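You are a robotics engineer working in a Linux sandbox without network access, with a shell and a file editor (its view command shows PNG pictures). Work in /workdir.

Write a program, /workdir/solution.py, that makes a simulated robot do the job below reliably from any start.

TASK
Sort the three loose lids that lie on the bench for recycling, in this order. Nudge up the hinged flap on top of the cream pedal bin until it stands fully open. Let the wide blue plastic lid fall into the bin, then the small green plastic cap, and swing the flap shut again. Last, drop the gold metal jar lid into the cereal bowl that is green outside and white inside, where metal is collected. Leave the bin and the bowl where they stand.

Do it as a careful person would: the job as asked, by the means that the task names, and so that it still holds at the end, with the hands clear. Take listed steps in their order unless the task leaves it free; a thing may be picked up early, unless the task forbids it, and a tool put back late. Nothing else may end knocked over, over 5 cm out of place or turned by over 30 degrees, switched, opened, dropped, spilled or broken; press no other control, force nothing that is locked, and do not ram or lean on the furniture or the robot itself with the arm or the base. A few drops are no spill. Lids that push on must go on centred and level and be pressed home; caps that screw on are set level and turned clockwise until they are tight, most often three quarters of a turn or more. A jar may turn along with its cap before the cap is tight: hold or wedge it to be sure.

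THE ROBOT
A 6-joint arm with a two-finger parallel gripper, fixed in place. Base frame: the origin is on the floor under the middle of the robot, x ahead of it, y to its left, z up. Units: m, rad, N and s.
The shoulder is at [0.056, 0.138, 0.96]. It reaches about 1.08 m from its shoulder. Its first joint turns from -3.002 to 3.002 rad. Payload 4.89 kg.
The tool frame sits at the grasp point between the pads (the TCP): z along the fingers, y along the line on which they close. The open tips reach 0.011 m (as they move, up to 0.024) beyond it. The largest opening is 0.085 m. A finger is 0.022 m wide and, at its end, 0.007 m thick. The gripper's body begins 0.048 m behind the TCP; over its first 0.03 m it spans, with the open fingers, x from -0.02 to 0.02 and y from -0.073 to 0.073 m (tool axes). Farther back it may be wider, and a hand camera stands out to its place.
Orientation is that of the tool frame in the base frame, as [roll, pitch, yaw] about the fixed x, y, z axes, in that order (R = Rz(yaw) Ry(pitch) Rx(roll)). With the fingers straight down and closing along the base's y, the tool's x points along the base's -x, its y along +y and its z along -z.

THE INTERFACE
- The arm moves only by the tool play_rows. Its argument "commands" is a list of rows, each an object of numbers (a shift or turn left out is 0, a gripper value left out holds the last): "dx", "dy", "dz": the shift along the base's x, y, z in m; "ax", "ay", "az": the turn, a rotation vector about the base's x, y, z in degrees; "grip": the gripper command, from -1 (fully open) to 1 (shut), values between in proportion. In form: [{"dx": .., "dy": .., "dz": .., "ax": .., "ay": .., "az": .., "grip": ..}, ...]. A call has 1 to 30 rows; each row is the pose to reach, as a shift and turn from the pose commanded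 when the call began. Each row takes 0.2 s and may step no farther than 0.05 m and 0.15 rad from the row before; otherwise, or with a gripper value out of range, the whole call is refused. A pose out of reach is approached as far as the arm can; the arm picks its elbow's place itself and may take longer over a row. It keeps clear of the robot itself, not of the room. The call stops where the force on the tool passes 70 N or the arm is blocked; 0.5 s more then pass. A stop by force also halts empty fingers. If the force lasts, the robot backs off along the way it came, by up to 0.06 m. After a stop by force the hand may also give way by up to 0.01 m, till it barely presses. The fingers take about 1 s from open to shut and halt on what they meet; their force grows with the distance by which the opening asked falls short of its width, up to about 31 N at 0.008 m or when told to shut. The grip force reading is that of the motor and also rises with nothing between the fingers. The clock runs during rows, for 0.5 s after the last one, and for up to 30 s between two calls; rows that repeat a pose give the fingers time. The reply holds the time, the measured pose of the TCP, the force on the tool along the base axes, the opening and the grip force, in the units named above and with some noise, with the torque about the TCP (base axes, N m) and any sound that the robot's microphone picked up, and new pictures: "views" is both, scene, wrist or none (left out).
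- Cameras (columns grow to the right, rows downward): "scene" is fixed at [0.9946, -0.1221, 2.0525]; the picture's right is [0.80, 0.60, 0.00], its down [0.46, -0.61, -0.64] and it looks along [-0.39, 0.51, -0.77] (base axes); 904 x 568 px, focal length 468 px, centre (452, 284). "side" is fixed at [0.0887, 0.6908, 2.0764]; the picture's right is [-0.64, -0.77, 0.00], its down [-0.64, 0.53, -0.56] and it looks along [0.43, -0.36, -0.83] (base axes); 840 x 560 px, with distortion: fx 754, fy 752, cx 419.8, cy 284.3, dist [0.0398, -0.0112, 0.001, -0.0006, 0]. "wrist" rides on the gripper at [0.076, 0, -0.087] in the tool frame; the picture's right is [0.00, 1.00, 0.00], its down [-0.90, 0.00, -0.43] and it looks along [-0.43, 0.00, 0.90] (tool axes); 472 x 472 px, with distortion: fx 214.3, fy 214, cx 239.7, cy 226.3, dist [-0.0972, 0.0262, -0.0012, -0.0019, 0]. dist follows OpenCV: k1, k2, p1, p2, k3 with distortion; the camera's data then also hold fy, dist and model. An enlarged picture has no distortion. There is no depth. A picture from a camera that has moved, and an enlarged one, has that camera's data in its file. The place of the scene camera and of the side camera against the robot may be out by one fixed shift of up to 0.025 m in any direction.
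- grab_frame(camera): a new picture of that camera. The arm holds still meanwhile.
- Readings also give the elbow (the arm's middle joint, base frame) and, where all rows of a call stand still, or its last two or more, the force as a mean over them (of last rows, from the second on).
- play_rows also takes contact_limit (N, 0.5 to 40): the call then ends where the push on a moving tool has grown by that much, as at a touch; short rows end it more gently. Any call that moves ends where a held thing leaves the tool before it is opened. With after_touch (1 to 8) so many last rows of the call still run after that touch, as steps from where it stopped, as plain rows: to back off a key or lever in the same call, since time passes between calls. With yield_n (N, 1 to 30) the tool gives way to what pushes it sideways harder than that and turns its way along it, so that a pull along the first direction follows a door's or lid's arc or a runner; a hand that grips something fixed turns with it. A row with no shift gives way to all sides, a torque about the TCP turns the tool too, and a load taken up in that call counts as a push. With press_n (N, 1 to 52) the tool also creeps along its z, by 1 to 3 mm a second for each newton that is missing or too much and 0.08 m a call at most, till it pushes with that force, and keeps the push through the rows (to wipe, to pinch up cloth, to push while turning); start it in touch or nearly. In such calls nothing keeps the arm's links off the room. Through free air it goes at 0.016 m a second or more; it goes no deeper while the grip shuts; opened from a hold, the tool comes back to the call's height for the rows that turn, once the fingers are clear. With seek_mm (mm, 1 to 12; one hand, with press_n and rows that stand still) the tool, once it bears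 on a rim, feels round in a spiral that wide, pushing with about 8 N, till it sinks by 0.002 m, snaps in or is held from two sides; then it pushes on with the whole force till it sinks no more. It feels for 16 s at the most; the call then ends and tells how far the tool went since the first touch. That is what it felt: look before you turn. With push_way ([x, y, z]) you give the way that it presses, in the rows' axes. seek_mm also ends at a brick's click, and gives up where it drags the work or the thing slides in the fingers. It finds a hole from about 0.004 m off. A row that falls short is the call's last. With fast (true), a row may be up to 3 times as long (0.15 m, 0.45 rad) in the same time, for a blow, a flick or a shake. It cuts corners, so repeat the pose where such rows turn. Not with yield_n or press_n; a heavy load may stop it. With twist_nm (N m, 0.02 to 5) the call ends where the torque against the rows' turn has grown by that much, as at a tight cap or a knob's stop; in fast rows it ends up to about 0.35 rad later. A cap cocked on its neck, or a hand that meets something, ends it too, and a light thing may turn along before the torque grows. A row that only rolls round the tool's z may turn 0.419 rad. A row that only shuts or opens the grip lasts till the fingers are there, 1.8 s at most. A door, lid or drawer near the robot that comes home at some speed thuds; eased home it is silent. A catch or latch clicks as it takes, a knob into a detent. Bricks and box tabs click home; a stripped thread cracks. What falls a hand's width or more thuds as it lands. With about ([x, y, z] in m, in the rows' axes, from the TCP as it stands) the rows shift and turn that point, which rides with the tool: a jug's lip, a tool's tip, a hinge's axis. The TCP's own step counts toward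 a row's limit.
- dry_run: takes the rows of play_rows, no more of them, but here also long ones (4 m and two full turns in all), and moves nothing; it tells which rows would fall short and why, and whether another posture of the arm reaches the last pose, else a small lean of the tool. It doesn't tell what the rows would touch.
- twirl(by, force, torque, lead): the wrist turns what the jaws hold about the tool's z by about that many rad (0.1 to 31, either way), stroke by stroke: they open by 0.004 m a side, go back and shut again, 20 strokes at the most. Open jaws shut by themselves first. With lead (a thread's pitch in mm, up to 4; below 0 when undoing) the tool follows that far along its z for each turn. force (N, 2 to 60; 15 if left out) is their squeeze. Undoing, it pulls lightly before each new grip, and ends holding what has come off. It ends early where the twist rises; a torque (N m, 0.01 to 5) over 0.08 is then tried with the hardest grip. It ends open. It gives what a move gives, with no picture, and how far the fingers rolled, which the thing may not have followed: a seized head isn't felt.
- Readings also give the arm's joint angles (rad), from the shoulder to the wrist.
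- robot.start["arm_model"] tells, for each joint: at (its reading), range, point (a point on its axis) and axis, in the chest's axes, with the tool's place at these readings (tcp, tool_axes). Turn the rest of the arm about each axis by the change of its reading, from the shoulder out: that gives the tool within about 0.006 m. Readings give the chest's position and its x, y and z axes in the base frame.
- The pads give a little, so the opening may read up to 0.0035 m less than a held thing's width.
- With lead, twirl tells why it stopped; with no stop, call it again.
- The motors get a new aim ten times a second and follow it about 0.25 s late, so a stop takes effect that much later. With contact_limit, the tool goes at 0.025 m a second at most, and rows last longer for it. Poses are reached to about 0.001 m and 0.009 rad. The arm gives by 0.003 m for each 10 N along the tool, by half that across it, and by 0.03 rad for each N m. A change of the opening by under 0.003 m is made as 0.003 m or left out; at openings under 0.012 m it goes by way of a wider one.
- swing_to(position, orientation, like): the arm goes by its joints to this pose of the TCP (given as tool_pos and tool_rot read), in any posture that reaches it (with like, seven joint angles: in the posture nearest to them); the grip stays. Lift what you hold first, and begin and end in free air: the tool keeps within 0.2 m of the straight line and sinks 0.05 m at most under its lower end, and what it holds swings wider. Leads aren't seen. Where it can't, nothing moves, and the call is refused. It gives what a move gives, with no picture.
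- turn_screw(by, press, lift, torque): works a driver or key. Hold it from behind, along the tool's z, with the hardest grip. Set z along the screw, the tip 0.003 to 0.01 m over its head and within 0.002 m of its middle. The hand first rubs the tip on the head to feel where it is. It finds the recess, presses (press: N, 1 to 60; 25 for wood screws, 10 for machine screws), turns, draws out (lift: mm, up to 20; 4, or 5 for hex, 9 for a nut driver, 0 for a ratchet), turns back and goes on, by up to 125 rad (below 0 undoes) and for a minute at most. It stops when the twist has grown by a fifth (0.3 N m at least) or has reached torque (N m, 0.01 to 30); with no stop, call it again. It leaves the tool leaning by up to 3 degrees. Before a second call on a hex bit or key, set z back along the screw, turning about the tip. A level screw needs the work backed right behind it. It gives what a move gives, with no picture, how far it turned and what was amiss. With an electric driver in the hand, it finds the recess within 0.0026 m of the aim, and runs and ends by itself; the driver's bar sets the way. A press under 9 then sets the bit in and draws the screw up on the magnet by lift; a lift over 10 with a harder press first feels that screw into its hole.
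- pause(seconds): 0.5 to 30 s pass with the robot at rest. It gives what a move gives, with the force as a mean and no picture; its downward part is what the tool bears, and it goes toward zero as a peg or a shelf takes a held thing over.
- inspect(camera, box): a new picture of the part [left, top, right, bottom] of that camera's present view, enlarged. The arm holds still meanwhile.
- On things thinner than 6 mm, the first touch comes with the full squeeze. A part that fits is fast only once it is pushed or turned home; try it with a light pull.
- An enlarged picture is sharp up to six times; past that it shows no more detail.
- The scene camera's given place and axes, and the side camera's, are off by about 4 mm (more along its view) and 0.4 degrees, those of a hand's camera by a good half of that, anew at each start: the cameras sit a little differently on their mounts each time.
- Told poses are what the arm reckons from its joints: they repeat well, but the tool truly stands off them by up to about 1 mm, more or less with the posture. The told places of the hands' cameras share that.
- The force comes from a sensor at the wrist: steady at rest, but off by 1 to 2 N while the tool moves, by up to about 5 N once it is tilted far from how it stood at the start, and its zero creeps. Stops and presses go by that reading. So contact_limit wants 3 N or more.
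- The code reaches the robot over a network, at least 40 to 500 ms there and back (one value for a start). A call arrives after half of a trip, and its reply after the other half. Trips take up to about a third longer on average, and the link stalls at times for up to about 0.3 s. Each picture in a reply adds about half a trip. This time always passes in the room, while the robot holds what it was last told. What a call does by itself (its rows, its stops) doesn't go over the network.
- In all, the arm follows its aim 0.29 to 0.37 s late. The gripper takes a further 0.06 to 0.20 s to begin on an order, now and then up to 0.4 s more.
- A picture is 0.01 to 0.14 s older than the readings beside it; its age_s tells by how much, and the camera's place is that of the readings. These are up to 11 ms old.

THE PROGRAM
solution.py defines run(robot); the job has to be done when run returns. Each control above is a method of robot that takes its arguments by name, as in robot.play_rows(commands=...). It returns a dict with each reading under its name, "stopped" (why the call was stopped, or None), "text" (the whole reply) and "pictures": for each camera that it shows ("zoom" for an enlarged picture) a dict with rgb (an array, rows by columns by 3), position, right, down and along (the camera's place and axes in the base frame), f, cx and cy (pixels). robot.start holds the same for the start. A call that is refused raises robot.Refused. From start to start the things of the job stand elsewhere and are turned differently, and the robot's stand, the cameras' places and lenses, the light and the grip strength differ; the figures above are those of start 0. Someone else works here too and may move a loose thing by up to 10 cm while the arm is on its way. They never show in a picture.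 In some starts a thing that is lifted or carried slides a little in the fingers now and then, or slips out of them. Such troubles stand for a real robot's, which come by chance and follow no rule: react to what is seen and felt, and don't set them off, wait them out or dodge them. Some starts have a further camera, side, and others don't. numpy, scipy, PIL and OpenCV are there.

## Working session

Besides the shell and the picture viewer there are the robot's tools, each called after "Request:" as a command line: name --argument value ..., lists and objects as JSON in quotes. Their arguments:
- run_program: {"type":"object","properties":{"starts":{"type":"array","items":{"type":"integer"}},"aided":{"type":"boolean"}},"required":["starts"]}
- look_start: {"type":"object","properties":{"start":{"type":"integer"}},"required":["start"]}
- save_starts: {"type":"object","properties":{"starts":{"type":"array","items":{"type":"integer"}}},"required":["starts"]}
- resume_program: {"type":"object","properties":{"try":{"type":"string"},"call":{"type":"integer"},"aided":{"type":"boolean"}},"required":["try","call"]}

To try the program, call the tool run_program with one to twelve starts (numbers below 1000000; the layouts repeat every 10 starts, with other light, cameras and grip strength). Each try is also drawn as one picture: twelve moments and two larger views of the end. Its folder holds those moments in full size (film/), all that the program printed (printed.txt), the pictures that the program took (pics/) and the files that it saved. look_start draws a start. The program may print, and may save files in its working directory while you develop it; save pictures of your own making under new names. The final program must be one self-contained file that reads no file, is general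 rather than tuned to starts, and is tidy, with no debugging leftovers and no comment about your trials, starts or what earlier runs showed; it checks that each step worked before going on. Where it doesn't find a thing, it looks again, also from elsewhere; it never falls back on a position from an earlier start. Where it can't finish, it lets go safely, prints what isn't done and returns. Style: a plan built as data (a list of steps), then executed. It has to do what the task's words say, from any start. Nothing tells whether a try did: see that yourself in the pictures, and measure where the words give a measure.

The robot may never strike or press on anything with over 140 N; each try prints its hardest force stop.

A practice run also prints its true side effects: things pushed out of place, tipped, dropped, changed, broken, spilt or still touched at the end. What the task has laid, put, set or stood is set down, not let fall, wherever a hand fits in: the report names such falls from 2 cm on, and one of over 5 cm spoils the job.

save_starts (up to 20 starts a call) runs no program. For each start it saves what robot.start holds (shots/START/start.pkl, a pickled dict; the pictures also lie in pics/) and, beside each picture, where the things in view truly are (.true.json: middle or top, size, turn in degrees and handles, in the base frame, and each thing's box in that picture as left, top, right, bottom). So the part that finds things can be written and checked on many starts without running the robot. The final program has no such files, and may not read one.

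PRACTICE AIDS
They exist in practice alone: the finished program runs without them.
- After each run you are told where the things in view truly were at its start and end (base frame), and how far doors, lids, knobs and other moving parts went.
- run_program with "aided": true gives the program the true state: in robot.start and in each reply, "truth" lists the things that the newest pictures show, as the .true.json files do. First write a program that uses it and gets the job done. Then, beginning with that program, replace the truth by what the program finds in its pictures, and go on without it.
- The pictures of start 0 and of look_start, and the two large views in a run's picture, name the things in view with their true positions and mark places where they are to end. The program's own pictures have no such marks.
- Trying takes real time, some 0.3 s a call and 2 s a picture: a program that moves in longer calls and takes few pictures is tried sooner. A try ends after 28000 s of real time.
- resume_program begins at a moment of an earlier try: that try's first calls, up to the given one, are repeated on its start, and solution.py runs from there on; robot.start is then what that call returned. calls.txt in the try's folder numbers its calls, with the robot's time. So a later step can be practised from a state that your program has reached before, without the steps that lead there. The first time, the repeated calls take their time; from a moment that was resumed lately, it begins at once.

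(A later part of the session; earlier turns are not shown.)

```bash
cd /workdir && cat src/20_room.py src/30_hand.py
```

```text
# ---------------------------------------------------------------- the room and ways through it

class Bin(namedtuple("Bin", "x y z yaw")):
    """The pedal bin: the middle of its foot, and the bearing of its tab."""

    @property
    def foot(self):
        return np.array(self[:3])

    @property
    def front(self):
        return level(self.yaw)

    @property
    def axis(self):
        return np.cross(self.front, UP)

    def on_flap(self, front, side, height, angle=0.0):
        """Where a point of the shut flap gets to when the flap is opened by angle."""
        hinge = self.foot - self.front * HINGE_BACK + UP * HINGE_HEIGHT
        shut = np.multiply.outer(front, self.front) + np.multiply.outer(side, self.axis) + np.multiply.outer(height, UP)
        return hinge + (self.foot + shut - hinge) @ turn(self.axis, angle).T


class Room:
    """What is known about where things stand, and how far the arm is from them."""

    CLUTTER_HEIGHT = 0.11

    def __init__(self):
        self.bench = None
        self.bin = None
        self.flap = 0.0
        self.bowl = None
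        self.lids = {}

    def in_bowl(self, point):
        return self.bowl is not None and flat_distance(point, self.bowl) < 0.045

    def ground(self, point):
        return self.bench + BOWL_FLOOR * self.in_bowl(point)

    def to_bin(self, points, flap=None):
        b, angle = self.bin, self.flap if flap is None else flap
        normal = turn(b.axis, angle) @ UP
        return np.minimum.reduce([
            to_cylinder(points, b.foot + UP * BIN_HEIGHT / 2, UP, BIN_RADIUS, BIN_HEIGHT / 2),
            to_cylinder(points, b.on_flap(0, 0, 0.354, angle), normal, BIN_RADIUS, 0.009),
            to_cylinder(points, b.on_flap(0, 0, 0.370, angle), normal, 0.105, 0.012),
            to_cylinder(points, b.on_flap(0.13, 0, TAB.height, angle), b.axis, 0.014, TAB.half_width),
            to_cylinder(points, b.foot + b.front * 0.13 + UP * 0.025, UP, 0.06, 0.025)])

    def to_bowl(self, points):
        offset = points - self.bowl
        radial = np.hypot(offset[..., 0], offset[..., 1])
        return np.minimum.reduce([np.hypot(radial - r, offset[..., 2] - h) for r, h in BOWL_WALL]) - 0.003

    def gaps(self, centres, radii, floor, flap=None):
        """Each ball's distance from the bin, the bowl and a level that lies floor above the bench."""
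        distance = centres[..., 2] - self.bench - floor
        if self.bin is not None:
            distance = np.minimum(distance, self.to_bin(centres, flap))
        if self.bowl is not None:
            distance = np.minimum(distance, self.to_bowl(centres))
        return distance - radii


class Planner:
    """Finds joint paths that keep the arm clear of the room."""

    WANTED_GAP, LEAST_GAP = 0.04, 0.012
    EFFORT = np.array([1.0, 1.0, 0.7, 0.4, 0.4, 0.15])

    def __init__(self, arm, room):
        self.arm, self.room = arm, room
        self.random = np.random.default_rng(0)

    def gap(self, q, opening, floor=Room.CLUTTER_HEIGHT, load=0.0):
        """The arm's least distance from the room; load is the radius of what it holds."""
        centres, radii = self.arm.balls(q, opening)
        gap = self.room.gaps(centres, radii, floor).min(-1)
        if load:
            held = centres[..., :2, :].mean(-2)
            gap = np.minimum(gap, self.room.gaps(held, load, floor - load))
        return gap

    def usable(self, pose, opening, least=0.025, floor=Room.CLUTTER_HEIGHT, load=0.0):
        q = self.arm.joints(*pose)
        return self.arm.excess(q) == 0 and self.gap(q, opening, floor, load) >= least

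    @staticmethod
    def curve(points, count):
        """Samples of the Bezier curves with the given control points."""
        order = points.shape[-2] - 1
        t = np.linspace(0, 1, count)[:, None]
        weights = np.hstack([math.comb(order, i) * t ** i * (1 - t) ** (order - i) for i in range(order + 1)])
        return weights @ points

    def route(self, start, goal, opening, load=0.0):
        """A smooth joint path. With a load it keeps over the line between its ends, and so over the bench."""
        ends = np.array([start, goal])
        end_gap = self.gap(ends, opening, load=load).min()
        a, b = self.arm.pose(ends)[0][:, :2]

        def cost(points):
            q = self.curve(points, 32)
            shortfall = np.maximum(self.WANTED_GAP - self.gap(q, opening, load=load), 0)
            steps = np.linalg.norm(np.diff(q, axis=-2) * self.EFFORT, axis=-1)
            total = np.sqrt(31 * (steps ** 2).sum(-1)) + 900 * (shortfall ** 2).sum(-1) + 30 * self.arm.excess(q).sum(-1)
            if load:
                over = self.arm.pose(q)[0][..., :2] - a
                share = np.clip(over @ (b - a) / max((b - a) @ (b - a), 1e-6), 0, 1)
                total += 40 * ((over - share[..., None] * (b - a)) ** 2).sum((-1, -2))
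            return total

        def acceptable(points):
            q = self.curve(points, 160)
            return (self.gap(q, opening, load=load).min() >= min(self.LEAST_GAP, end_gap - 0.002)
                    and self.arm.excess(q).max() <= self.arm.excess(ends).max() + 0.01)

        straight = np.linspace(start, goal, 5)
        if self.gap(self.curve(straight, 60), opening, load=load).min() >= min(self.WANTED_GAP, end_gap - 0.002) and not load:
            return self.curve(straight, 160)
        for raised in (0.0, 0.6, 1.0):
            best = straight.copy()
            best[1:4, 1:4] += raised * (np.array([-0.2, 1.2, 2.6]) - best[1:4, 1:4])
            for spread in np.geomspace(0.5, 0.03, 16):
                tries = np.repeat(best[None], 60, 0)
                tries[1:, 1:4] += self.random.normal(0, spread, (59, 3, 6))
                ranked = tries[np.argsort(cost(tries))]
                finalists = np.array([ranked[0], ranked[:3].mean(0), ranked[:8].mean(0)])
                best = finalists[np.argmin(cost(finalists))]
            if acceptable(best):
                return self.curve(best, 160)
        raise Trouble("no clear way for the arm")


# ---------------------------------------------------------------- moving the robot

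class Hand:
    """The robot's controls, in terms of poses in the base frame."""

    def __init__(self, robot, planner):
        self.robot, self.planner, self.arm = robot, planner, planner.arm
        self.load = None
        self.note(robot.start)

    def note(self, reply):
        self.reply = reply
        self.pos = np.array(reply["tool_pos"], float)
        self.rot = Rotation.from_euler("xyz", reply["tool_rot"]).as_matrix()
        self.opening = float(np.clip(reply["width"], 0, FULL_OPENING))
        self.force = np.array(reply.get("mean force", reply["force"]), float)

    @property
    def joints(self):
        return self.arm.joints(self.pos, self.rot)

    def row(self, pos, rot):
        values = [*(pos - self.pos), *Rotation.from_matrix(rot @ self.rot.T).as_rotvec(degrees=True)]
        return dict(zip(("dx", "dy", "dz", "ax", "ay", "az"), map(float, values)))

    def follow(self, poses, step=0.035, **guard):
        """Goes through the poses at up to step a row. Tells whether the last one was reached without a stop."""
        places = np.array([self.pos] + [pos for pos, _ in poses])
        turns = Rotation.from_matrix([self.rot] + [rot for _, rot in poses])
        lengths = np.maximum(np.linalg.norm(np.diff(places, axis=0), axis=1) / step,
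                             (turns[1:] * turns[:-1].inv()).magnitude() / min(0.13, 5 * step))
        marks = np.concatenate([[0], np.cumsum(lengths + 1e-6)])
        times = np.linspace(0, marks[-1], math.ceil(marks[-1]) + 1)[1:]
        rots = Slerp(marks, turns)(times).as_matrix()
        stops = np.column_stack([np.interp(times, marks, places[:, i]) for i in range(3)])
        for part in np.array_split(np.arange(len(times)), math.ceil(len(times) / 23)):
            self.note(self.robot.play_rows(commands=[self.row(stops[i], rots[i]) for i in part], **guard))
            DEBUG(self)
            if self.reply["stopped"] or np.linalg.norm(self.pos - stops[part[-1]]) > 0.012:
                return False
        return True

    def move(self, poses, step=0.035, **guard):
        if not self.follow(poses, step, **guard):
            raise Trouble("the arm stopped short: %s" % (self.reply["stopped"] or "out of reach"))

    def travel(self, pose, step=0.035):
        """Goes to the pose by a planned way."""
        load = self.load.diameter / 2 if self.load else 0.0
        path = self.planner.route(self.joints, self.arm.joints(*pose), self.opening, load)
        self.move(list(zip(*self.arm.pose(path[1:]))), step)

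    def set_opening(self, opening):
        grip = float(np.clip(1 - 2 * opening / FULL_OPENING, -1, 1))
        self.note(self.robot.play_rows(commands=[{"grip": grip}]))
        DEBUG(self)

    def felt(self):
        """The force on the tool at rest."""
        self.note(self.robot.pause(seconds=0.6))
        return self.force
```

```bash
cd /workdir && cat src/40_view.py src/42_bin.py
```

```text
# ---------------------------------------------------------------- pictures

class View:
    """A picture and its camera. Colours are scaled so that pale things read about 1 in any light."""

    def __init__(self, picture, bench=None):
        self.bench = bench
        self.eye = np.array(picture["position"], float)
        self.axes = np.array([picture["right"], picture["down"], picture["along"]], float)
        self.focal = np.array([picture["f"], picture.get("fy", picture["f"])], float)
        self.middle = np.array([picture["cx"], picture["cy"]], float) - 0.5
        self.dist = np.array(picture.get("dist", np.zeros(5)), float)
        rgb = np.asarray(picture["rgb"], np.float32) + 8
        self.colours = rgb / float(np.percentile(rgb[..., 1], 75))
        self.size = np.array(rgb.shape[1::-1])
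        self.blurred = {}

    def project(self, points):
        local = (points - self.eye) @ self.axes.T
        depth = np.maximum(local[..., 2], 1e-4)
        x, y = local[..., 0] / depth, local[..., 1] / depth
        k1, k2, p1, p2, k3 = self.dist
        r2 = np.minimum(x * x + y * y, 3.0)
        scale = 1 + r2 * (k1 + r2 * (k2 + r2 * k3)) + 2 * (p1 * y + p2 * x)
        return np.stack([x * scale + p2 * r2, y * scale + p1 * r2], -1) * self.focal + self.middle

    def on_level(self, pixel, z):
        """Where the pixel's line of sight meets the level z; far off if it doesn't point down."""
        plane = np.reshape((pixel - self.middle) / self.focal, (1, 1, 2))
        ray = np.append(cv2.undistortPoints(plane, np.eye(3), self.dist), 1) @ self.axes
        return self.eye + ray * (z - self.eye[2]) / min(ray[2], -0.01)

    def shows(self, pixels):
        return np.all((pixels >= 0) & (pixels <= self.size - 1), -1)

    def smooth(self, blur):
        if blur not in self.blurred:
            self.blurred[blur] = cv2.GaussianBlur(self.colours, (0, 0), blur)
        return self.blurred[blur]

    def sample(self, image, pixels):
        """The image's values at an array of pixels."""
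        flat = np.clip(pixels, -1, self.size).reshape(-1, 2).astype(np.float32)
        rows = np.pad(flat, ((0, -len(flat) % 256), (0, 0))).reshape(-1, 256, 2)
        values = cv2.remap(image, rows, None, cv2.INTER_LINEAR, borderMode=cv2.BORDER_REPLICATE)
        return values.reshape(rows.size // 2, -1)[:len(flat)].reshape(pixels.shape[:-1] + image.shape[2:])

    def at(self, points, image=None):
        return self.sample(self.smooth(0.7) if image is None else image, self.project(points))

    def beside(self, curve, reach, sides=(1, -1), image=None):
        """The values reach pixels to the left (1) and right (-1) of a curve; the same on all sides out of view."""
        pixels = self.project(curve)
        left = unit(np.gradient(pixels, axis=-2) + 1e-9)[..., ::-1] * [reach, -reach]
        image, seen = self.smooth(0.7 * reach) if image is None else image, self.shows(pixels)[..., None]
        return [self.sample(image, (pixels + side * left) * seen) for side in sides]

    def edge(self, curve, reach):
        """How clearly the colour changes across a curve, from 0 to 1."""
        left, right = self.beside(curve, reach)
        return evidence(np.linalg.norm(left - right, axis=-1), 0.25)

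    @cached_property
    def tints(self):
        """Maps of what is blue, green, gold or bare, each pixel held against the pale ground around it."""
        cell = 0.025 * self.focal[0] / max(self.eye[2] - self.bench, 0.2)
        coarse = cv2.resize(np.log(self.colours), None, fx=1 / cell, fy=1 / cell, interpolation=cv2.INTER_AREA)
        dark = coarse[..., 1] < -0.6
        coarse[dark] = np.median(coarse[~dark], axis=0)
        ground = cv2.resize(median_filter(coarse, size=(9, 9, 1), mode="mirror"), tuple(self.size))
        red, green, blue = np.moveaxis(np.log(self.smooth(0.7)) - ground, -1, 0)
        yellowish = green - blue
        greenish = green - red + 0.25 * yellowish
        maps = {"blue": (blue - red > 0.4) & (yellowish < -0.15) & (greenish > 0.1),
                "green": (greenish > 0.22) & (green - red > 0.12) & (yellowish > -0.05),
                "gold": (yellowish > 0.38) & (abs(greenish) < 0.2) & (green > -1.2),
                "bare": (abs(yellowish) < 0.38) & (abs(greenish) < 0.12) & (green > -0.6),
                "greenness": np.maximum(np.minimum.reduce([greenish, yellowish + 0.3, green - red + 0.1]), 0)}
        pale = ground[..., 1] - ground[..., 2] < 0.9
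        return {name: (values * pale).astype(np.float32) for name, values in maps.items()}


def evidence(contrast, half):
    """The mean of contrasts along the last axis, each counted from 0 to 1, so that no strong one rules."""
    contrast = np.maximum(contrast, 0)
    return np.mean(contrast / (contrast + half), -1)


def climb(score, guess, spread):
    """The best try near the guess and its score, from batches of random tries that close in on it."""
    random, best = np.random.default_rng(0), np.array(guess, float)
    middle, scatter = best, np.diag(np.square(spread))
    for _ in range(9):
        tries = np.vstack([best, random.multivariate_normal(middle, scatter, 120)])
        scores = score(tries)
        leaders = tries[np.argsort(-scores)[:14]]
        best, middle = leaders[0], leaders.mean(0)
        scatter = 0.25 * scatter + 0.9 * np.cov(leaders.T)
    return best, float(scores.max())


def places_in_reach(step, levels):
    x, y, z = np.meshgrid(np.arange(-0.2, 1.2, step), np.arange(-1.1, 1.2, step), levels)
    return np.stack([x, y, z], -1)[abs(np.hypot(x, y) - 0.78) < 0.42]


def best_place(score, places, spread):
    """Scores all places roughly, closes in on the best few that lie apart and returns the winner and its score."""
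    scores = np.concatenate([score(part, 3.0) for part in np.array_split(places, 1 + len(places) // 4000)])
    fits = []
    while len(fits) < 5 and scores.max() >= 0:
        place = places[np.argmax(scores)]
        scores[np.linalg.norm(places - place, axis=-1) < 0.06] = -1
        rough, _ = climb(lambda tries: score(tries, 3.0), place, spread)
        fits.append(climb(lambda tries: score(tries, 1.2), rough, np.divide(spread, 4)))
    return max(fits, key=lambda fit: fit[1])


def ring(centres, radius, height, bearings):
    return centres[..., None, :] + level(bearings) * radius + UP * height


def facing(view, centres):
    """The camera's bearing and level distance from each centre."""
    offset = view.eye - centres
    return np.arctan2(offset[..., 1:2], offset[..., :1]), np.hypot(offset[..., :1], offset[..., 1:2])


# ---------------------------------------------------------------- seeing the bin

def bin_score(view, feet, reach, shut):
    """How well a cream drum with a dark band and foot, and a dome or a dark mouth on top, matches at each place."""
    toward, distance = facing(view, feet)
    half = np.arccos(BIN_RADIUS / np.maximum(distance, BIN_RADIUS + 0.005))
    near, far = toward + half * np.linspace(-0.85, 0.85, 15), toward + np.linspace(1.5, 2 * np.pi - 1.5, 15)
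    band, = view.beside(ring(feet, BIN_RADIUS, BIN_HEIGHT - BAND_HEIGHT / 2, near), reach, [0])
    cream, = view.beside(ring(feet, BIN_RADIUS, BIN_HEIGHT - BAND_HEIGHT, near), reach, [-1])
    wall, foot = view.beside(ring(feet, BIN_RADIUS - 0.001, FOOT_HEIGHT, near), reach)
    heights = UP * np.linspace(0.04, 0.31, 6)[:, None]
    sides = sum(view.edge(ring(feet, BIN_RADIUS - 0.001, 0, toward + way * half) + heights, reach) for way in (1, -1))
    skin = is_cream(view.at(ring(feet, BIN_RADIUS, 0.26, near[..., 1::3])))
    if shut:
        cream = np.minimum(cream, *view.beside(ring(feet, BIN_RADIUS, BIN_HEIGHT, near), reach, [1]))
        core = ring(feet, DOME_RING, HINGE_HEIGHT - 0.001, far)
        outline = core + DOME_ROUNDING * unit(np.cross(level(far + np.pi / 2), view.eye - core))
        top = is_cream(view.at(ring(feet, 0.075, BIN_HEIGHT + DOME_ROUNDING, toward + np.arange(6))))
    else:
        outline, top = ring(feet, BIN_RADIUS, BIN_HEIGHT, far), mouth_darkness(view, feet)
    lines = (0.35 * evidence((cream - band)[..., 1], 0.2) + 0.15 * evidence((wall - foot)[..., 1], 0.2)
             + 0.125 * sides + 0.25 * view.edge(outline, reach))
    return lines * (0.4 * skin + 0.6 * top)


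def is_cream(colours):
    """The share of colours that are cream, in whatever light."""
    red, green, blue = np.moveaxis(np.log(colours), -1, 0)
    return np.mean((green > -0.7) & (abs(red - green - 0.15) < 0.22) & (abs(blue - green + 0.7) < 0.8), -1)


def mouth_darkness(view, feet):
    return np.mean(view.at(ring(feet, 0.07, BIN_HEIGHT, np.arange(12) * np.pi / 6))[..., 0] < 0.45, -1)


def spot_bin(view, levels, shut):
    """The likeliest middle of the bin's foot, and its score."""
    places = places_in_reach(0.014, levels)
    return best_place(lambda feet, reach: bin_score(view, feet, reach, shut), places, [0.02] * 3)


def plate_score(view, plate, place, margin):
    """How well a dark plate that juts out of the bin stands out; place(front, side, height) gives its points."""
    rim = np.array([(plate.reach, side * plate.half_width, 1, 0) for side in np.linspace(-0.8, 0.8, 7)]
                   + [(plate.reach - back, way * plate.half_width, 0, way)
                      for back in (0.008, 0.016, 0.024) for way in (1, -1)])
    edge, outward, height = rim[:, :2], rim[:, 2:] * margin, np.full(len(rim), plate.height)
    inner = view.at(place(*(edge - outward).T, height))
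    outer = [view.at(place(*(edge + outward).T, height + lift)) for lift in (-0.0045, 0, 0.0045)]
    return evidence(np.concatenate([np.log(colours / inner)[..., 0] for colours in outer], -1), 0.5)


def spot_front(view, foot, shut):
    """The bin at this place, turned so that its pedal and tab match best, and their score."""
    def score(bin_):
        tab = plate_score(view, TAB, bin_.on_flap, 0.003) if shut else 0
        return tab + plate_score(view, PEDAL, bin_.on_flap, 0.005)

    bin_ = max((Bin(*foot, yaw) for yaw in np.radians(np.arange(360))), key=score)
    return bin_, score(bin_)


def spot_shut_tab(view, bin_):
    """The shift of the bin, to its front and up, that matches its tab as seen from the side, and the score."""
    ways = np.array([bin_.front, UP, bin_.axis])
    best, score = climb(
        lambda shifts: plate_score(view, TAB, lambda *at: bin_.on_flap(*at) + (shifts @ ways)[:, None], 0.002),
        np.zeros(3), [0.005, 0.005, 0.003])
    return best[:2] @ ways[:2], score


def spot_open_tab(view, bin_):
    """The angle at which the raised flap's tab matches best, and its score."""
    angles = np.arange(70, 100, 0.15)
    scores = [plate_score(view, TAB, lambda *at: bin_.on_flap(*at, angle), 0.002) for angle in angles]
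    return angles[np.argmax(scores)], max(scores)
```

```bash
cd /workdir && cat src/44_lids.py src/50_moves.py && cat aided_job.py
```

```text
# ---------------------------------------------------------------- seeing the bowl and the lids

def bowl_score(view, feet, reach):
    """How well a round rim, green on its outside and pale within, matches at each place."""
    toward, _ = facing(view, feet)
    near, greenness = toward + np.linspace(-1.3, 1.3, 13), view.tints["greenness"]
    inner, outer = view.beside(ring(feet, BOWL_RADIUS - 0.001, BOWL_HEIGHT, near), reach, image=greenness)
    wall = view.at(ring(feet, BOWL_RADIUS - 0.001, BOWL_HEIGHT - 0.012, near[..., 2:-2]), greenness)
    rim = view.edge(ring(feet, BOWL_RADIUS, BOWL_HEIGHT, toward + np.linspace(0, 2 * np.pi, 25)), reach)
    hollow = ring(feet, 0.05, BOWL_HEIGHT, toward + np.arange(6))
    pale = np.mean((view.at(hollow)[..., 0] > 0.4) & (view.at(hollow, greenness) < 0.12), -1)
    return (0.35 * evidence(outer - inner, 0.1) + 0.25 * evidence(wall, 0.1) + 0.4 * rim) * pale


def spot_bowl(view):
    """The likeliest middle of the bowl's foot, and its score."""
    places = places_in_reach(0.008, view.bench)
    return best_place(lambda feet, reach: bowl_score(view, feet, reach), places, [0.01, 0.01, 0])


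class Sighting(namedtuple("Sighting", "lid centre axis score")):
    """A lid as seen: lying flat, with its axis up, or standing on its edge."""

    @property
    def on_edge(self):
        return self.axis[2] == 0


def lid_outline(view, lid, centres, axes):
    """The lid's silhouette: half of each rim, and the two sides between them."""
    sight = view.eye - centres
    axes = axes * np.where(dot(axes, sight) < 0, -1, 1)[..., None]
    across = unit(np.cross(axes, sight) + 1e-9)
    angles = np.radians([0, 0, *range(15, 180, 15), 180, 180, *range(195, 360, 15)])[:, None]
    ends = np.array([-0.5, 0.5] + [1] * 11 + [0.5, -0.5] + [-1] * 11)[:, None] * lid.height / 2
    rim = np.cos(angles) * across[..., None, :] + np.sin(angles) * np.cross(axes, across)[..., None, :]
    return centres[..., None, :] + rim * lid.diameter / 2 + ends * axes[..., None, :]


def lid_score(view, lid, centres, axes, reach):
    """How well a clear outline, with the lid's colour within and bare ground around, matches each pose."""
    outline = lid_outline(view, lid, centres, axes)
    middle, pixels = view.project(centres[..., None, :]), view.project(outline)

    def share(tint, *scales):
        return np.mean([view.sample(view.tints[tint], middle + (pixels - middle) * s).mean(-1) for s in scales], 0)

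    filled = np.sqrt(share(lid.colour, 0.5, 0.85)) * (1 - share(lid.colour, 1.3))
    return view.edge(outline, reach) * filled * (0.5 + 0.5 * share("bare", 1.3, 1.5))


def fit_lid(view, lid, pixel, ground, on_edge):
    z = ground + (lid.diameter if on_edge else lid.height) / 2

    def pose(tries):
        return tries * [1, 1, 0] + UP * z, level(tries[..., 2]) if on_edge else UP

    guess = view.on_level(pixel, z)
    reach = max(1.2, 0.002 * view.focal[0] / np.linalg.norm(guess - view.eye))
    best, score = climb(lambda tries: lid_score(view, lid, *pose(tries), reach),
                        guess * [1, 1, 0], [0.1 * lid.diameter, 0.1 * lid.diameter, 1.0])
    return Sighting(lid, *pose(best), score - 0.04 * on_edge)


def spot_lid(view, lid, room):
    """A sighting for each patch of the lid's colour and about its size, the best first."""
    mask = cv2.morphologyEx(view.tints[lid.colour].astype(np.uint8), cv2.MORPH_CLOSE, np.ones((3, 3), np.uint8))
    sightings = []
    for patch in cv2.findContours(mask, cv2.RETR_EXTERNAL, cv2.CHAIN_APPROX_SIMPLE)[0]:
        pixel = (patch.min((0, 1)) + patch.max((0, 1))) / 2
        place = view.on_level(pixel, room.bench + lid.height / 2)
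        expected = cv2.contourArea(view.project(lid_outline(view, lid, place, UP)).astype(np.float32))
        fits_in_size = 0.15 * expected < cv2.contourArea(cv2.convexHull(patch)) < 1.5 * expected
        if fits_in_size and 0.35 < math.hypot(*place[:2]) < 1.25:
            fits = [fit_lid(view, lid, pixel, room.ground(place), on_edge) for on_edge in (False, True)]
            sightings.append(max(fits, key=lambda fit: fit.score))
    return sorted(sightings, key=lambda sighting: -sighting.score)


# ---------------------------------------------------------------- the fingers at the flap's tab

class Fork(namedtuple("Fork", "bin side slant_shut slant_open dip_shut dip_open roll_open")):
    """The half-open fingers lying loosely above and below the flap's tab, with the hand camera outermost.

    They come in along the hinge from one side and turn with the flap. To spare the wrist they may be slanted
    toward the hinge, dipped against the flap's plane and rolled less than the flap, by degrees that change
    evenly from shut to open. All but the bin may be arrays, which stand for several forks at once.
    """

    OPENING = 0.034
    BACK = 0.065  # drawn back this far, the fingers are clear of the flap
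    LAG = 3.1  # degrees by which the flap trails the middle of the fork that lifts it

    def pose(self, angle, back=0.0):
        b, share = self.bin, np.clip(angle / FLAP_OPEN, 0, 1)
        slant = self.slant_shut + share * (self.slant_open - self.slant_shut)
        dip = self.dip_shut + share * (self.dip_open - self.dip_shut)
        roll = share * self.roll_open
        square = tool_frame(np.multiply.outer(self.side, b.axis), b.front)
        rot = turn(b.axis, angle + roll) @ turn(b.front, self.side * dip) @ turn(UP, -self.side * slant) @ square
        sideways = np.cos(np.radians(slant))
        off_the_wall = 0.006 + 0.011 * sideways - 0.0004 * np.minimum(slant, 0)
        front = BIN_RADIUS + off_the_wall - 0.003 * share - 0.02 * np.abs(np.sin(np.radians(roll)))
        tips = b.on_flap(front, -0.012 * self.side * sideways, TAB.height, angle)
        return tips - rot[..., 2] * (tip_reach(self.OPENING) + back), rot

    def arc(self, start, end):
        return [self.pose(angle) for angle in np.linspace(start, end, 2 + int(abs(end - start) / 2))]


def choose_fork(arm, room):
    """The fork that the arm can keep up most easily over the flap's whole swing."""
    options = np.array(list(itertools.product(
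        (1, -1), (-10, 0, 15, 30, 50, 70), (-10, 0, 15, 30, 45), (-15, 0, 15), (-15, 0, 15), (0, -12, -24))), float)
    forks = Fork(room.bin, *options.T)
    stages = [(0, Fork.BACK), *((angle, 0) for angle in np.linspace(-2, FLAP_OPEN + 7, 9)), (FLAP_OPEN, Fork.BACK)]
    q = np.stack([arm.joints(*forks.pose(*stage)) for stage in stages], 1)
    smooth = np.abs(np.diff(q, axis=1)).max((1, 2)) < 0.7
    reachable = smooth & (arm.excess(q, spare=0.04).max(1) == 0)
    cost = np.abs(options) @ [0, 0.02, 0.01, 0.04, 0.03, 0.015] + np.abs(q[..., 4] - np.pi / 2).max(1) + (options[:, 1] < 0)
    for i in sorted(np.flatnonzero(reachable), key=lambda i: cost[i]):
        centres, radii = arm.balls(q[i], Fork.OPENING)
        gaps = [room.gaps(c, radii, Room.CLUTTER_HEIGHT, np.clip(angle, 0, FLAP_OPEN)) for c, (angle, _) in zip(centres, stages)]
        if np.min(np.array(gaps)[:, Arm.FINGER_BALLS:]) > 0.006:
            return Fork(room.bin, *options[i])
    raise Trouble("the arm cannot follow the flap's tab")


import pickle
def DEBUG(h):
    r=h.reply; extra=[l for l in r['text'].split('\n') if l.split(':')[0] not in ('time_s','tool_pos','tool_rot','force','torque','width','grasp_force','joint angles','elbow','chest position','chest axes','mean force',"joints allow a turn about the tool's z of")]
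    print('  t',r['time_s'],r['tool_pos'],'F',r['force'],'w',r['width'],r['grasp_force'],r['stopped'] or '',extra or '')
class Job:
    def __init__(s,robot):
        s.robot=robot; s.arm=Arm(robot.start); s.room=Room(); s.pl=Planner(s.arm,s.room); s.hand=Hand(robot,s.pl); s.room.bench=.9; s.n=0
        s.truth(robot.start)
    def truth(s,rep):
        for t in rep['truth']:
            if t['name']=='pedal bin lid':
                piv=np.array(t['pivot']); u=np.cross(UP,t['axis']); u=unit(u); c=piv+u*.126; s.room.bin=Bin(c[0],c[1],.9,bearing(u))
                print('   flap',t['now'])
            if t['name']=='cereal bowl': s.room.bowl=np.array(t['centre'][:2]+[.9])
            if t['name']=='lid':
                d=max(t['size']); lid=min(LIDS,key=lambda l:abs(l.diameter-d)); old=s.room.lids.get(lid); s.room.lids[lid]=np.array(t['centre'])
                if old is not None and np.linalg.norm(old-t['centre'])>.002: print('   MOVED',lid.name,old,t['centre'],t['tilt'])
    def snap(s,tag,cam='wrist'):
        rep=s.robot.grab_frame(camera=cam); s.n+=1
        pickle.dump(dict(pic=rep['pictures'][cam],truth=rep['truth'],p=s.hand.pos,R=s.hand.rot,w=s.hand.opening,bin=tuple(s.room.bin)),open(f'snap_{s.n:02d}_{tag}_{cam}.pkl','wb')); s.truth(rep)
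    def first(s,poses,**kw):
        for p in poses:
            if s.pl.usable(p,s.hand.opening,**kw): return p
        raise Trouble('no pose')
    def look(s,target,options,**kw):
        out=s.arm.outward(target)
        def gen():
            for lean,dist,roll in options:
                R=leaning(out,lean,roll); yield target-R@(HAND_CAMERA+[0,0,dist]),R
        s.hand.travel(s.first(gen(),**kw))
    def look_bin(s):
        b=s.room.bin; out=unit(b.foot*[1,1,0]); s.hand.travel(s.first((b.foot-out*d+UP*h,leaning(s.arm.outward(b.foot),l)) for l,d,h in ((30,.17,.53),(30,.14,.52),(30,.21,.53),(40,.17,.53),(20,.14,.5))))
    def open(s):
        h=s.hand; s.look_bin(); s.snap('binA'); b=s.room.bin
        s.look(b.on_flap(.12,0,TAB_HEIGHT),[(l,d,0) for d in (.25,.22) for l in (35,45,55)]); s.snap('binB')
        f=choose_fork(s.arm,s.room); print(f); h.set_opening(f.OPENING); h.travel(f.pose(0,f.BACK)); s.snap('fork')
        h.move([f.pose(0)],step=.005,contact_limit=5); f0=h.felt()
        h.move(f.arc(0,10),step=.008); print('lift force',h.felt()-f0)
        h.move(f.arc(10,85),step=.016); h.move(f.arc(85,93),step=.007); f0=h.felt(); a=93
        while a<101:
            a+=.5; h.move([f.pose(a)]); F=(f0-h.felt())@(turn(b.axis,a)@UP); print('   push',a,round(F,2),[t['now'] for t in h.reply['truth'] if 'bin lid' in t['name']])
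            if F>.7: break
        s.room.flap=94; s.stop=a-f.LAG
        h.move([f.pose(s.stop)],step=.007); h.move([f.pose(s.stop,f.BACK)],step=.012); s.snap('opened'); s.f=f
        s.snap('opened','scene')
    def shut(s):
        h=s.hand; f=s.f; h.set_opening(f.OPENING); h.travel(f.pose(s.stop,f.BACK)); h.move([f.pose(s.stop)],step=.005,contact_limit=5)
        h.move(f.arc(s.stop,65),step=.008); h.move(f.arc(65,9),step=.016); h.move(f.arc(9,0),step=.003); s.room.flap=0; h.move([f.pose(0,f.BACK)],step=.012)
        s.snap('shut')
    def pick(s,lid):
        h=s.hand; h.set_opening(FULL_OPENING)
        for i in range(3):
            c=s.room.lids[lid]; out=s.arm.outward(c)
            p,R=s.first((np.array([c[0],c[1],.9+.15]),leaning(out,l,r)) for l in (0,15,30) for r in (0,30,-30,60,-60))
            h.travel((p,R)); s.snap('hover_'+lid.colour)
            if flat_distance(c,s.room.lids[lid])>.01: continue
            h.move([(p-UP*.08,R)],step=.025); s.snap('low_'+lid.colour)
            if flat_distance(c,s.room.lids[lid])<.003: break
            h.move([(p,R)])
        c=s.room.lids[lid]; g=np.array([c[0],c[1],c[2]-lid.height/2+.003+tip_reach(lid.diameter)])
        h.move([(g+UP*.025,R)],step=.02); h.move([(g,R)],step=.005,contact_limit=6)
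        h.set_opening(lid.diameter-.014); h.load=lid; s.snap('held_'+lid.colour)
        h.move([(p,R)],step=.02)
    def carry(s,lid,fn):
        for i in range(4):
            try:
                s.pick(lid); fn(lid); return
            except Trouble as e:
                print('TROUBLE',e); s.hand.load=None; s.hand.felt(); s.snap('lost'); s.snap('lost','scene'); s.snap('lost','side')
                if s.hand.pos[2]<1.05: s.hand.move([(np.array([*s.hand.pos[:2],1.05]),s.hand.rot)])
                if s.room.lids[lid][2]<.8 or flat_distance(s.room.lids[lid],s.room.bin)<.12: return
    def to_bin(s,lid):
        h=s.hand; b=s.room.bin; c=b.foot+b.front*.02; out=s.arm.outward(c)
        h.travel(s.first(((c+UP*(BIN_HEIGHT+z),leaning(out,l)) for z in (.06,.08,.1) for l in (40,30,50)),load=.033),step=.03)
        s.snap('overbin_'+lid.colour); h.set_opening(FULL_OPENING); h.load=None; h.felt(); DEBUG(h); s.snap('dropped_'+lid.colour)
        s.look(c+UP*.2,[(l,d,0) for l in (5,10,15,20,25) for d in (.33,.3,.28)]); s.snap('inbin_'+lid.colour)
    def to_bowl(s,lid):
        h=s.hand; s.look(s.room.bowl+UP*.05,[(l,d,0) for l in (15,25,35,45) for d in (.27,.3)],load=.03); s.snap('bowl_held')
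        c=s.room.bowl; out=s.arm.outward(c)
        for l,z in itertools.product((0,10,20,30,40),(.04,.05,.06,.07)):
            R=leaning(out,l)
            if s.pl.usable((c+UP*.18,R),h.opening,load=.03) and s.pl.usable((c+UP*z,R),.072,least=.005,floor=0): break
        print('bowl',l,z)
        h.travel((c+UP*.18,R),step=.025); h.move([(c+UP*(z+.03),R)],step=.02); h.move([(c+UP*z,R)],step=.005,contact_limit=5); h.set_opening(.072); h.load=None; s.snap('released')
        h.move([(c+UP*.18,R)],step=.02); s.look(s.room.bowl+UP*.05,[(l,d,0) for l in (15,25,35,45) for d in (.27,.3)]); s.snap('bowl_done')
def run(robot):
    j=Job(robot); j.open(); j.look_bin(); j.snap('binAopen')
    j.carry(BLUE_LID,j.to_bin); j.carry(GREEN_CAP,j.to_bin); j.shut(); j.look_bin(); j.snap('binAshut')
    j.look(j.room.bowl+UP*.05,[(l,d,0) for l in (15,25,35,45) for d in (.27,.3)]); j.snap('bowl')
    j.carry(GOLD_LID,j.to_bowl)
```

```bash
cd /workdir && cat lib.py data.py tp.py snapm.py m.py; ls runs runs/008_start2 runs/008_start2/film; sed -n 1,60p runs/008_start2/printed.txt | cut -c1-220
```

```text
import glob
for _f in sorted(glob.glob('/workdir/src/[0-5]*.py')): exec(compile(open(_f).read(),_f,'exec'))
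import glob,pickle,json,numpy as np
def starts(idx=None):
    for d in sorted(glob.glob('shots/*/'),key=lambda s:int(s.split('/')[1])):
        n=int(d.split('/')[1])
        if idx is not None and n not in idx: continue
        st=pickle.load(open(d+'start.pkl','rb'))
        tr={}
        for cam in st['pictures']:
            for t in json.load(open(d+f'pics/000_{cam}.true.json'))['things']:
                tr[key(t)]=t
        for cam,p in st['pictures'].items():
            seen={key(t):t for t in json.load(open(d+f'pics/000_{cam}.true.json'))['things']}
            yield f's{n}_{cam}',p,tr,seen,st
def key(t):
    if t['name']=='lid':
        d=max(t['size']); return min((('blue',.066),('green',.037),('gold',.061)),key=lambda a:abs(a[1]-d))[0]
    return {'pedal bin lid':'flap','pedal bin':'bin','cereal bowl':'bowl'}.get(t['name'],t['name'])
def snaps(pat='*'):
    for f in sorted(glob.glob(f'runs/007_start0/snap_*_{pat}.pkl')+glob.glob(f'runs/008_start*/snap_*_{pat}.pkl')):
        s=pickle.load(open(f,'rb')); tr={key(t):t for t in s['truth']}
        yield 'r'+f.split('/')[1][-1]+f.split('/')[2][4:-4],s['pic'],tr,tr,s
from data import *
from lib import *
import time,sys
what=sys.argv[1]
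src=starts(eval(sys.argv[3])) if sys.argv[2]=='s' else snaps(sys.argv[3])
for n,p,tr,seen,s in src:
    if sys.argv[2]=='s' and 'wrist' in n: continue
    v=View(p,.9); t=time.time(); out=''; room=Room(); room.bench=.9
    if what=='bowl':
        f,sc=spot_bowl(v); c=np.array(tr['bowl']['centre']) if 'bowl' in tr else np.zeros(3)
        out='%s %.2f'%((1000*(f-c)[:2]).round(),sc)
        pl=places_in_reach(.008,.9); pl=pl[np.linalg.norm((pl-c)[:,:2],axis=1)>.08]
        f,sc=best_place(lambda feet, reach: bowl_score(v, feet, reach)*(np.linalg.norm((feet-c)[:,:2],axis=1)>.06), pl, [0.01, 0.01, 0]); out+=' W%.2f@%s'%(sc,v.project(f+UP*.06).round())
    if what=='bin':
        c=np.array(s['bin'][:3]) if 'bin' in s else np.array(tr['bin']['centre'][:2]+[.9])
        for shut in (True,False):
            f,sc=spot_bin(v,np.arange(.72,1.01,.06),shut); out+=' | %s %.2f'%((1000*(f-c)).round(),sc)
            if 'bin' in s and sc>.45: b,ys=spot_front(v,f,shut); out+=' yaw %.1f %.2f'%(np.degrees((b.yaw-s['bin'][3]+np.pi)%(2*np.pi)-np.pi),ys)
    if what=='lid':
        if 'bowl' in tr: room.bowl=np.array(tr['bowl']['centre'][:2]+[.9])
        for lid in LIDS:
            if len(sys.argv)>4 and lid.colour not in sys.argv[4]: continue
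            fs=spot_lid(v,lid,room); c=np.array(tr[lid.colour]['centre']) if lid.colour in tr else None
            right=[f for f in fs if c is not None and flat_distance(f.centre,c)<.05]; wrong=[f for f in fs if not any(f is r for r in right)]
            out+=' | '+lid.colour[:2]
            if right: f=right[0]; out+=' %.0f,%.0f %.2f%s'%(*(1000*(f.centre-c)[:2]),f.score,'E'*int(f.on_edge))
            else: out+=' MISS' if lid.colour in seen else ' -'
            for f in wrong[:2]:
                if f.score>.25: out+=' W%.2f%s@%d,%d'%(f.score,'E'*int(f.on_edge),*v.project(f.centre))
    print(n,out,'%.1fs'%(time.time()-t))
import sys,glob,pickle,cv2,numpy as np
def snaps(pat):
    fs=sorted(glob.glob(f'runs/007_start0/snap_*_{pat}.pkl')+glob.glob(f'runs/008_start*/snap_*_{pat}.pkl'))
    return [(f,pickle.load(open(f,'rb'))) for f in fs]
def mont(ims,cols,out='v/a.png',H=None):
    ims=[cv2.resize(i,(int(i.shape[1]*H/i.shape[0]),H),interpolation=cv2.INTER_AREA if H<i.shape[0] else cv2.INTER_CUBIC) if H else i for i in ims]
    rows=[np.hstack(ims[i:i+cols]) for i in range(0,len(ims),cols)]; W=max(r.shape[1] for r in rows)
    cv2.imwrite(out,np.vstack([np.pad(r,((0,0),(0,W-r.shape[1]),(0,0))) for r in rows])[...,::-1])
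if __name__=='__main__':
    ims=[]
    for f,s in snaps(sys.argv[1]):
        im=np.ascontiguousarray(s['pic']['rgb']).copy(); cv2.putText(im,f.split('/')[1][-6:]+f.split('/')[2][4:-10],(4,14),0,.45,(255,0,255),1); ims.append(im)
    mont(ims,int(sys.argv[2]),sys.argv[4] if len(sys.argv)>4 else 'v/a.png',int(sys.argv[3]))
import sys,cv2,numpy as np
out=sys.argv[1]; cols=int(sys.argv[2]); H=int(sys.argv[3]); fs=sys.argv[4:]
ims=[]
for f in fs:
    im=cv2.imread(f); im=cv2.resize(im,(int(im.shape[1]*H/im.shape[0]),H),interpolation=cv2.INTER_AREA if H<im.shape[0] else cv2.INTER_CUBIC); cv2.putText(im,'/'.join(f.split('/')[-3::2])[-32:],(4,14),0,.45,(255,0,255),1); ims.append(im)
rows=[np.hstack(ims[i:i+cols]) for i in range(0,len(ims),cols)]; W=max(r.shape[1] for r in rows)
cv2.imwrite(out,np.vstack([np.pad(r,((0,0),(0,W-r.shape[1]),(0,0))) for r in rows]))
runs:
002_start0
003_start0
004_start0
005_start0
006_start0
007_start0
008_start1
008_start2
008_start3
008_start4
008_start5
008_start6
008_start7
008_start8
008_start9

runs/008_start2:
calls.txt
film
film.png
pics
printed.txt
snap_01_binA_wrist.pkl
snap_02_binB_wrist.pkl
snap_03_fork_wrist.pkl
snap_04_opened_wrist.pkl
snap_05_opened_scene.pkl
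snap_06_binAopen_wrist.pkl
snap_07_hover_blue_wrist.pkl
snap_08_low_blue_wrist.pkl
snap_09_held_blue_wrist.pkl
snap_10_overbin_blue_wrist.pkl
snap_11_dropped_blue_wrist.pkl
snap_12_inbin_blue_wrist.pkl
snap_13_hover_green_wrist.pkl
snap_14_low_green_wrist.pkl
snap_15_held_green_wrist.pkl
snap_16_lost_wrist.pkl
snap_17_lost_scene.pkl
snap_18_lost_side.pkl
snap_19_hover_green_wrist.pkl
snap_20_low_green_wrist.pkl
snap_21_hover_green_wrist.pkl
snap_22_low_green_wrist.pkl
snap_23_lost_wrist.pkl
snap_24_lost_scene.pkl
snap_25_lost_side.pkl
snap_26_lost_wrist.pkl
snap_27_lost_scene.pkl
snap_28_lost_side.pkl
snap_29_lost_wrist.pkl
snap_30_lost_scene.pkl
snap_31_lost_side.pkl
snap_32_shut_wrist.pkl
snap_33_binAshut_wrist.pkl
snap_34_bowl_wrist.pkl
snap_35_hover_gold_wrist.pkl
snap_36_low_gold_wrist.pkl
snap_37_held_gold_wrist.pkl
snap_38_bowl_held_wrist.pkl
snap_39_released_wrist.pkl
snap_40_bowl_done_wrist.pkl
solution.py

runs/008_start2/film:
00_0s.png
01_24s.png
02_35s.png
03_50s.png
04_67s.png
05_89s.png
06_103s.png
07_116s.png
08_130s.png
09_151s.png
10_170s.png
11_196s.png
   flap -0.0
  t 2.8 [0.3956, 0.3968, 1.4297] F [0.9, 2.2, 0.5] w 0.0852 0.1  
   flap -0.0
  t 4.9 [0.4099, 0.5788, 1.4279] F [0.6, 2.9, 0.7] w 0.0852 0.1  
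   flap -0.0
Fork(bin=Bin(x=np.float64(0.515904545570495), y=np.float64(0.517095454429505), z=0.9, yaw=2.356194490192345), side=np.float64(1.0), slant_shut=np.float64(0.0), slant_open=np.float64(15.0), dip_shut=np.float64(0.0), dip_o
  t 6.6 [0.4099, 0.5786, 1.4281] F [0.7, 2.3, 0.8] w 0.0336 0.1  
  t 10.8 [0.3446, 0.5459, 1.2513] F [0.5, 5.4, -1.2] w 0.0336 0.0  
   flap -0.0
  t 14.5 [0.3906, 0.593, 1.251] F [0.4, 5.4, -0.6] w 0.0336 0.0  
  t 17.7 [0.3935, 0.5894, 1.2971] F [0.4, 5.8, -2.0] w 0.034 0.2  
lift force [ 0.08  0.51 -1.43]
  t 24.1 [0.5649, 0.4195, 1.5146] F [0.2, 5.2, 0.2] w 0.0336 0.0  
  t 26.0 [0.5907, 0.3933, 1.5157] F [0.8, 5.2, 2.7] w 0.0336 0.0  
  t 28.2 [0.5927, 0.3915, 1.5156] F [1.0, 5.3, 3.7] w 0.0336 0.1  
   push 93.5 0.19 [90.3]
  t 30.4 [0.594, 0.3901, 1.5154] F [-0.2, 4.5, 4.8] w 0.0336 0.0  
   push 94.0 0.27 [90.8]
  t 32.5 [0.5959, 0.388, 1.515] F [0.3, 5.1, 6.6] w 0.0336 0.1  
   push 94.5 0.58 [91.4]
  t 34.7 [0.5972, 0.3872, 1.5152] F [0.9, 5.6, 7.4] w 0.0336 0.0  
   push 95.0 0.59 [91.7]
  t 36.9 [0.5992, 0.3851, 1.5146] F [1.2, 5.8, 8.9] w 0.0336 0.2  
   push 95.5 0.27 [94.0]
  t 39.2 [0.6006, 0.3836, 1.5138] F [0.2, 5.3, -0.5] w 0.0336 0.0  
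   push 96.0 0.02 [94.0]
  t 41.4 [0.6023, 0.3819, 1.5136] F [0.7, 5.5, -0.1] w 0.0336 0.1  
   push 96.5 -0.06 [94.0]
  t 43.5 [0.6044, 0.38, 1.5139] F [-0.1, 5.8, 0.3] w 0.0336 0.1  
   push 97.0 0.47 [94.0]
  t 45.7 [0.6049, 0.3793, 1.5137] F [-1.2, 5.5, 2.2] w 0.034 1.0  
   push 97.5 2.34 [94.0]
  t 48.0 [0.5966, 0.3887, 1.5129] F [1.1, 4.6, -0.2] w 0.0336 0.1  
  t 50.0 [0.5491, 0.3466, 1.5317] F [1.0, 5.5, -0.5] w 0.0336 0.1  
   flap 94.0
   flap 94.0
  t 53.7 [0.4811, 0.3965, 1.4948] F [1.3, 3.8, 0.1] w 0.0336 0.0  
  t 56.9 [0.396, 0.3974, 1.4296] F [0.6, 2.4, 0.7] w 0.0336 0.1  
   flap 94.0
  t 58.8 [0.3961, 0.3973, 1.4297] F [0.8, 2.2, 0.8] w 0.0852 0.1  
  t 62.5 [0.7182, 0.2227, 1.4222] F [-1.0, 1.7, 0.8] w 0.0852 0.1  
  t 65.8 [0.8697, 0.1631, 1.0498] F [0.0, 1.0, 0.6] w 0.0852 0.0  
   flap 94.0
  t 67.5 [0.8699, 0.1624, 0.9709] F [0.1, 1.0, 1.2] w 0.0852 0.1  
   flap 94.0
  t 68.8 [0.8702, 0.1632, 0.9447] F [-0.4, 0.3, 1.1] w 0.0852 0.0  
  t 70.5 [0.8704, 0.1632, 0.9204] F [-0.2, 0.8, 1.1] w 0.0852 0.0  
  t 72.1 [0.8704, 0.1632, 0.9206] F [0.0, 0.5, 1.6] w 0.0648 41.1  
   flap 94.0
  t 74.4 [0.8694, 0.1634, 1.0499] F [0.0, 0.5, 0.2] w 0.0648 40.3  
  t 79.2 [0.7362, 0.2971, 1.5354] F [0.0, 3.8, -0.3] w 0.0648 40.8  
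  t 83.6 [0.5025, 0.5308, 1.325] F [0.7, 2.6, 0.8] w 0.0644 40.7  
   flap 94.0
   MOVED blue lid [0.87  0.163 0.913] [0.504, 0.532, 1.321] 42
  t 85.1 [0.5024, 0.5309, 1.325] F [0.8, 2.8, 0.9] w 0.0852 0.1  ['heard: thud']
  t 86.3 [0.5024, 0.5309, 1.325] F [0.6, 2.7, 1.0] w 0.0852 0.0  
   flap 94.0
   MOVED blue lid [0.504 0.532 1.321] [0.523, 0.55, 0.937] 0
  t 88.0 [0.51, 0.538, 1.3547] F [0.5, 1.3, 0.6] w 0.0852 0.0  
   flap 94.0
```

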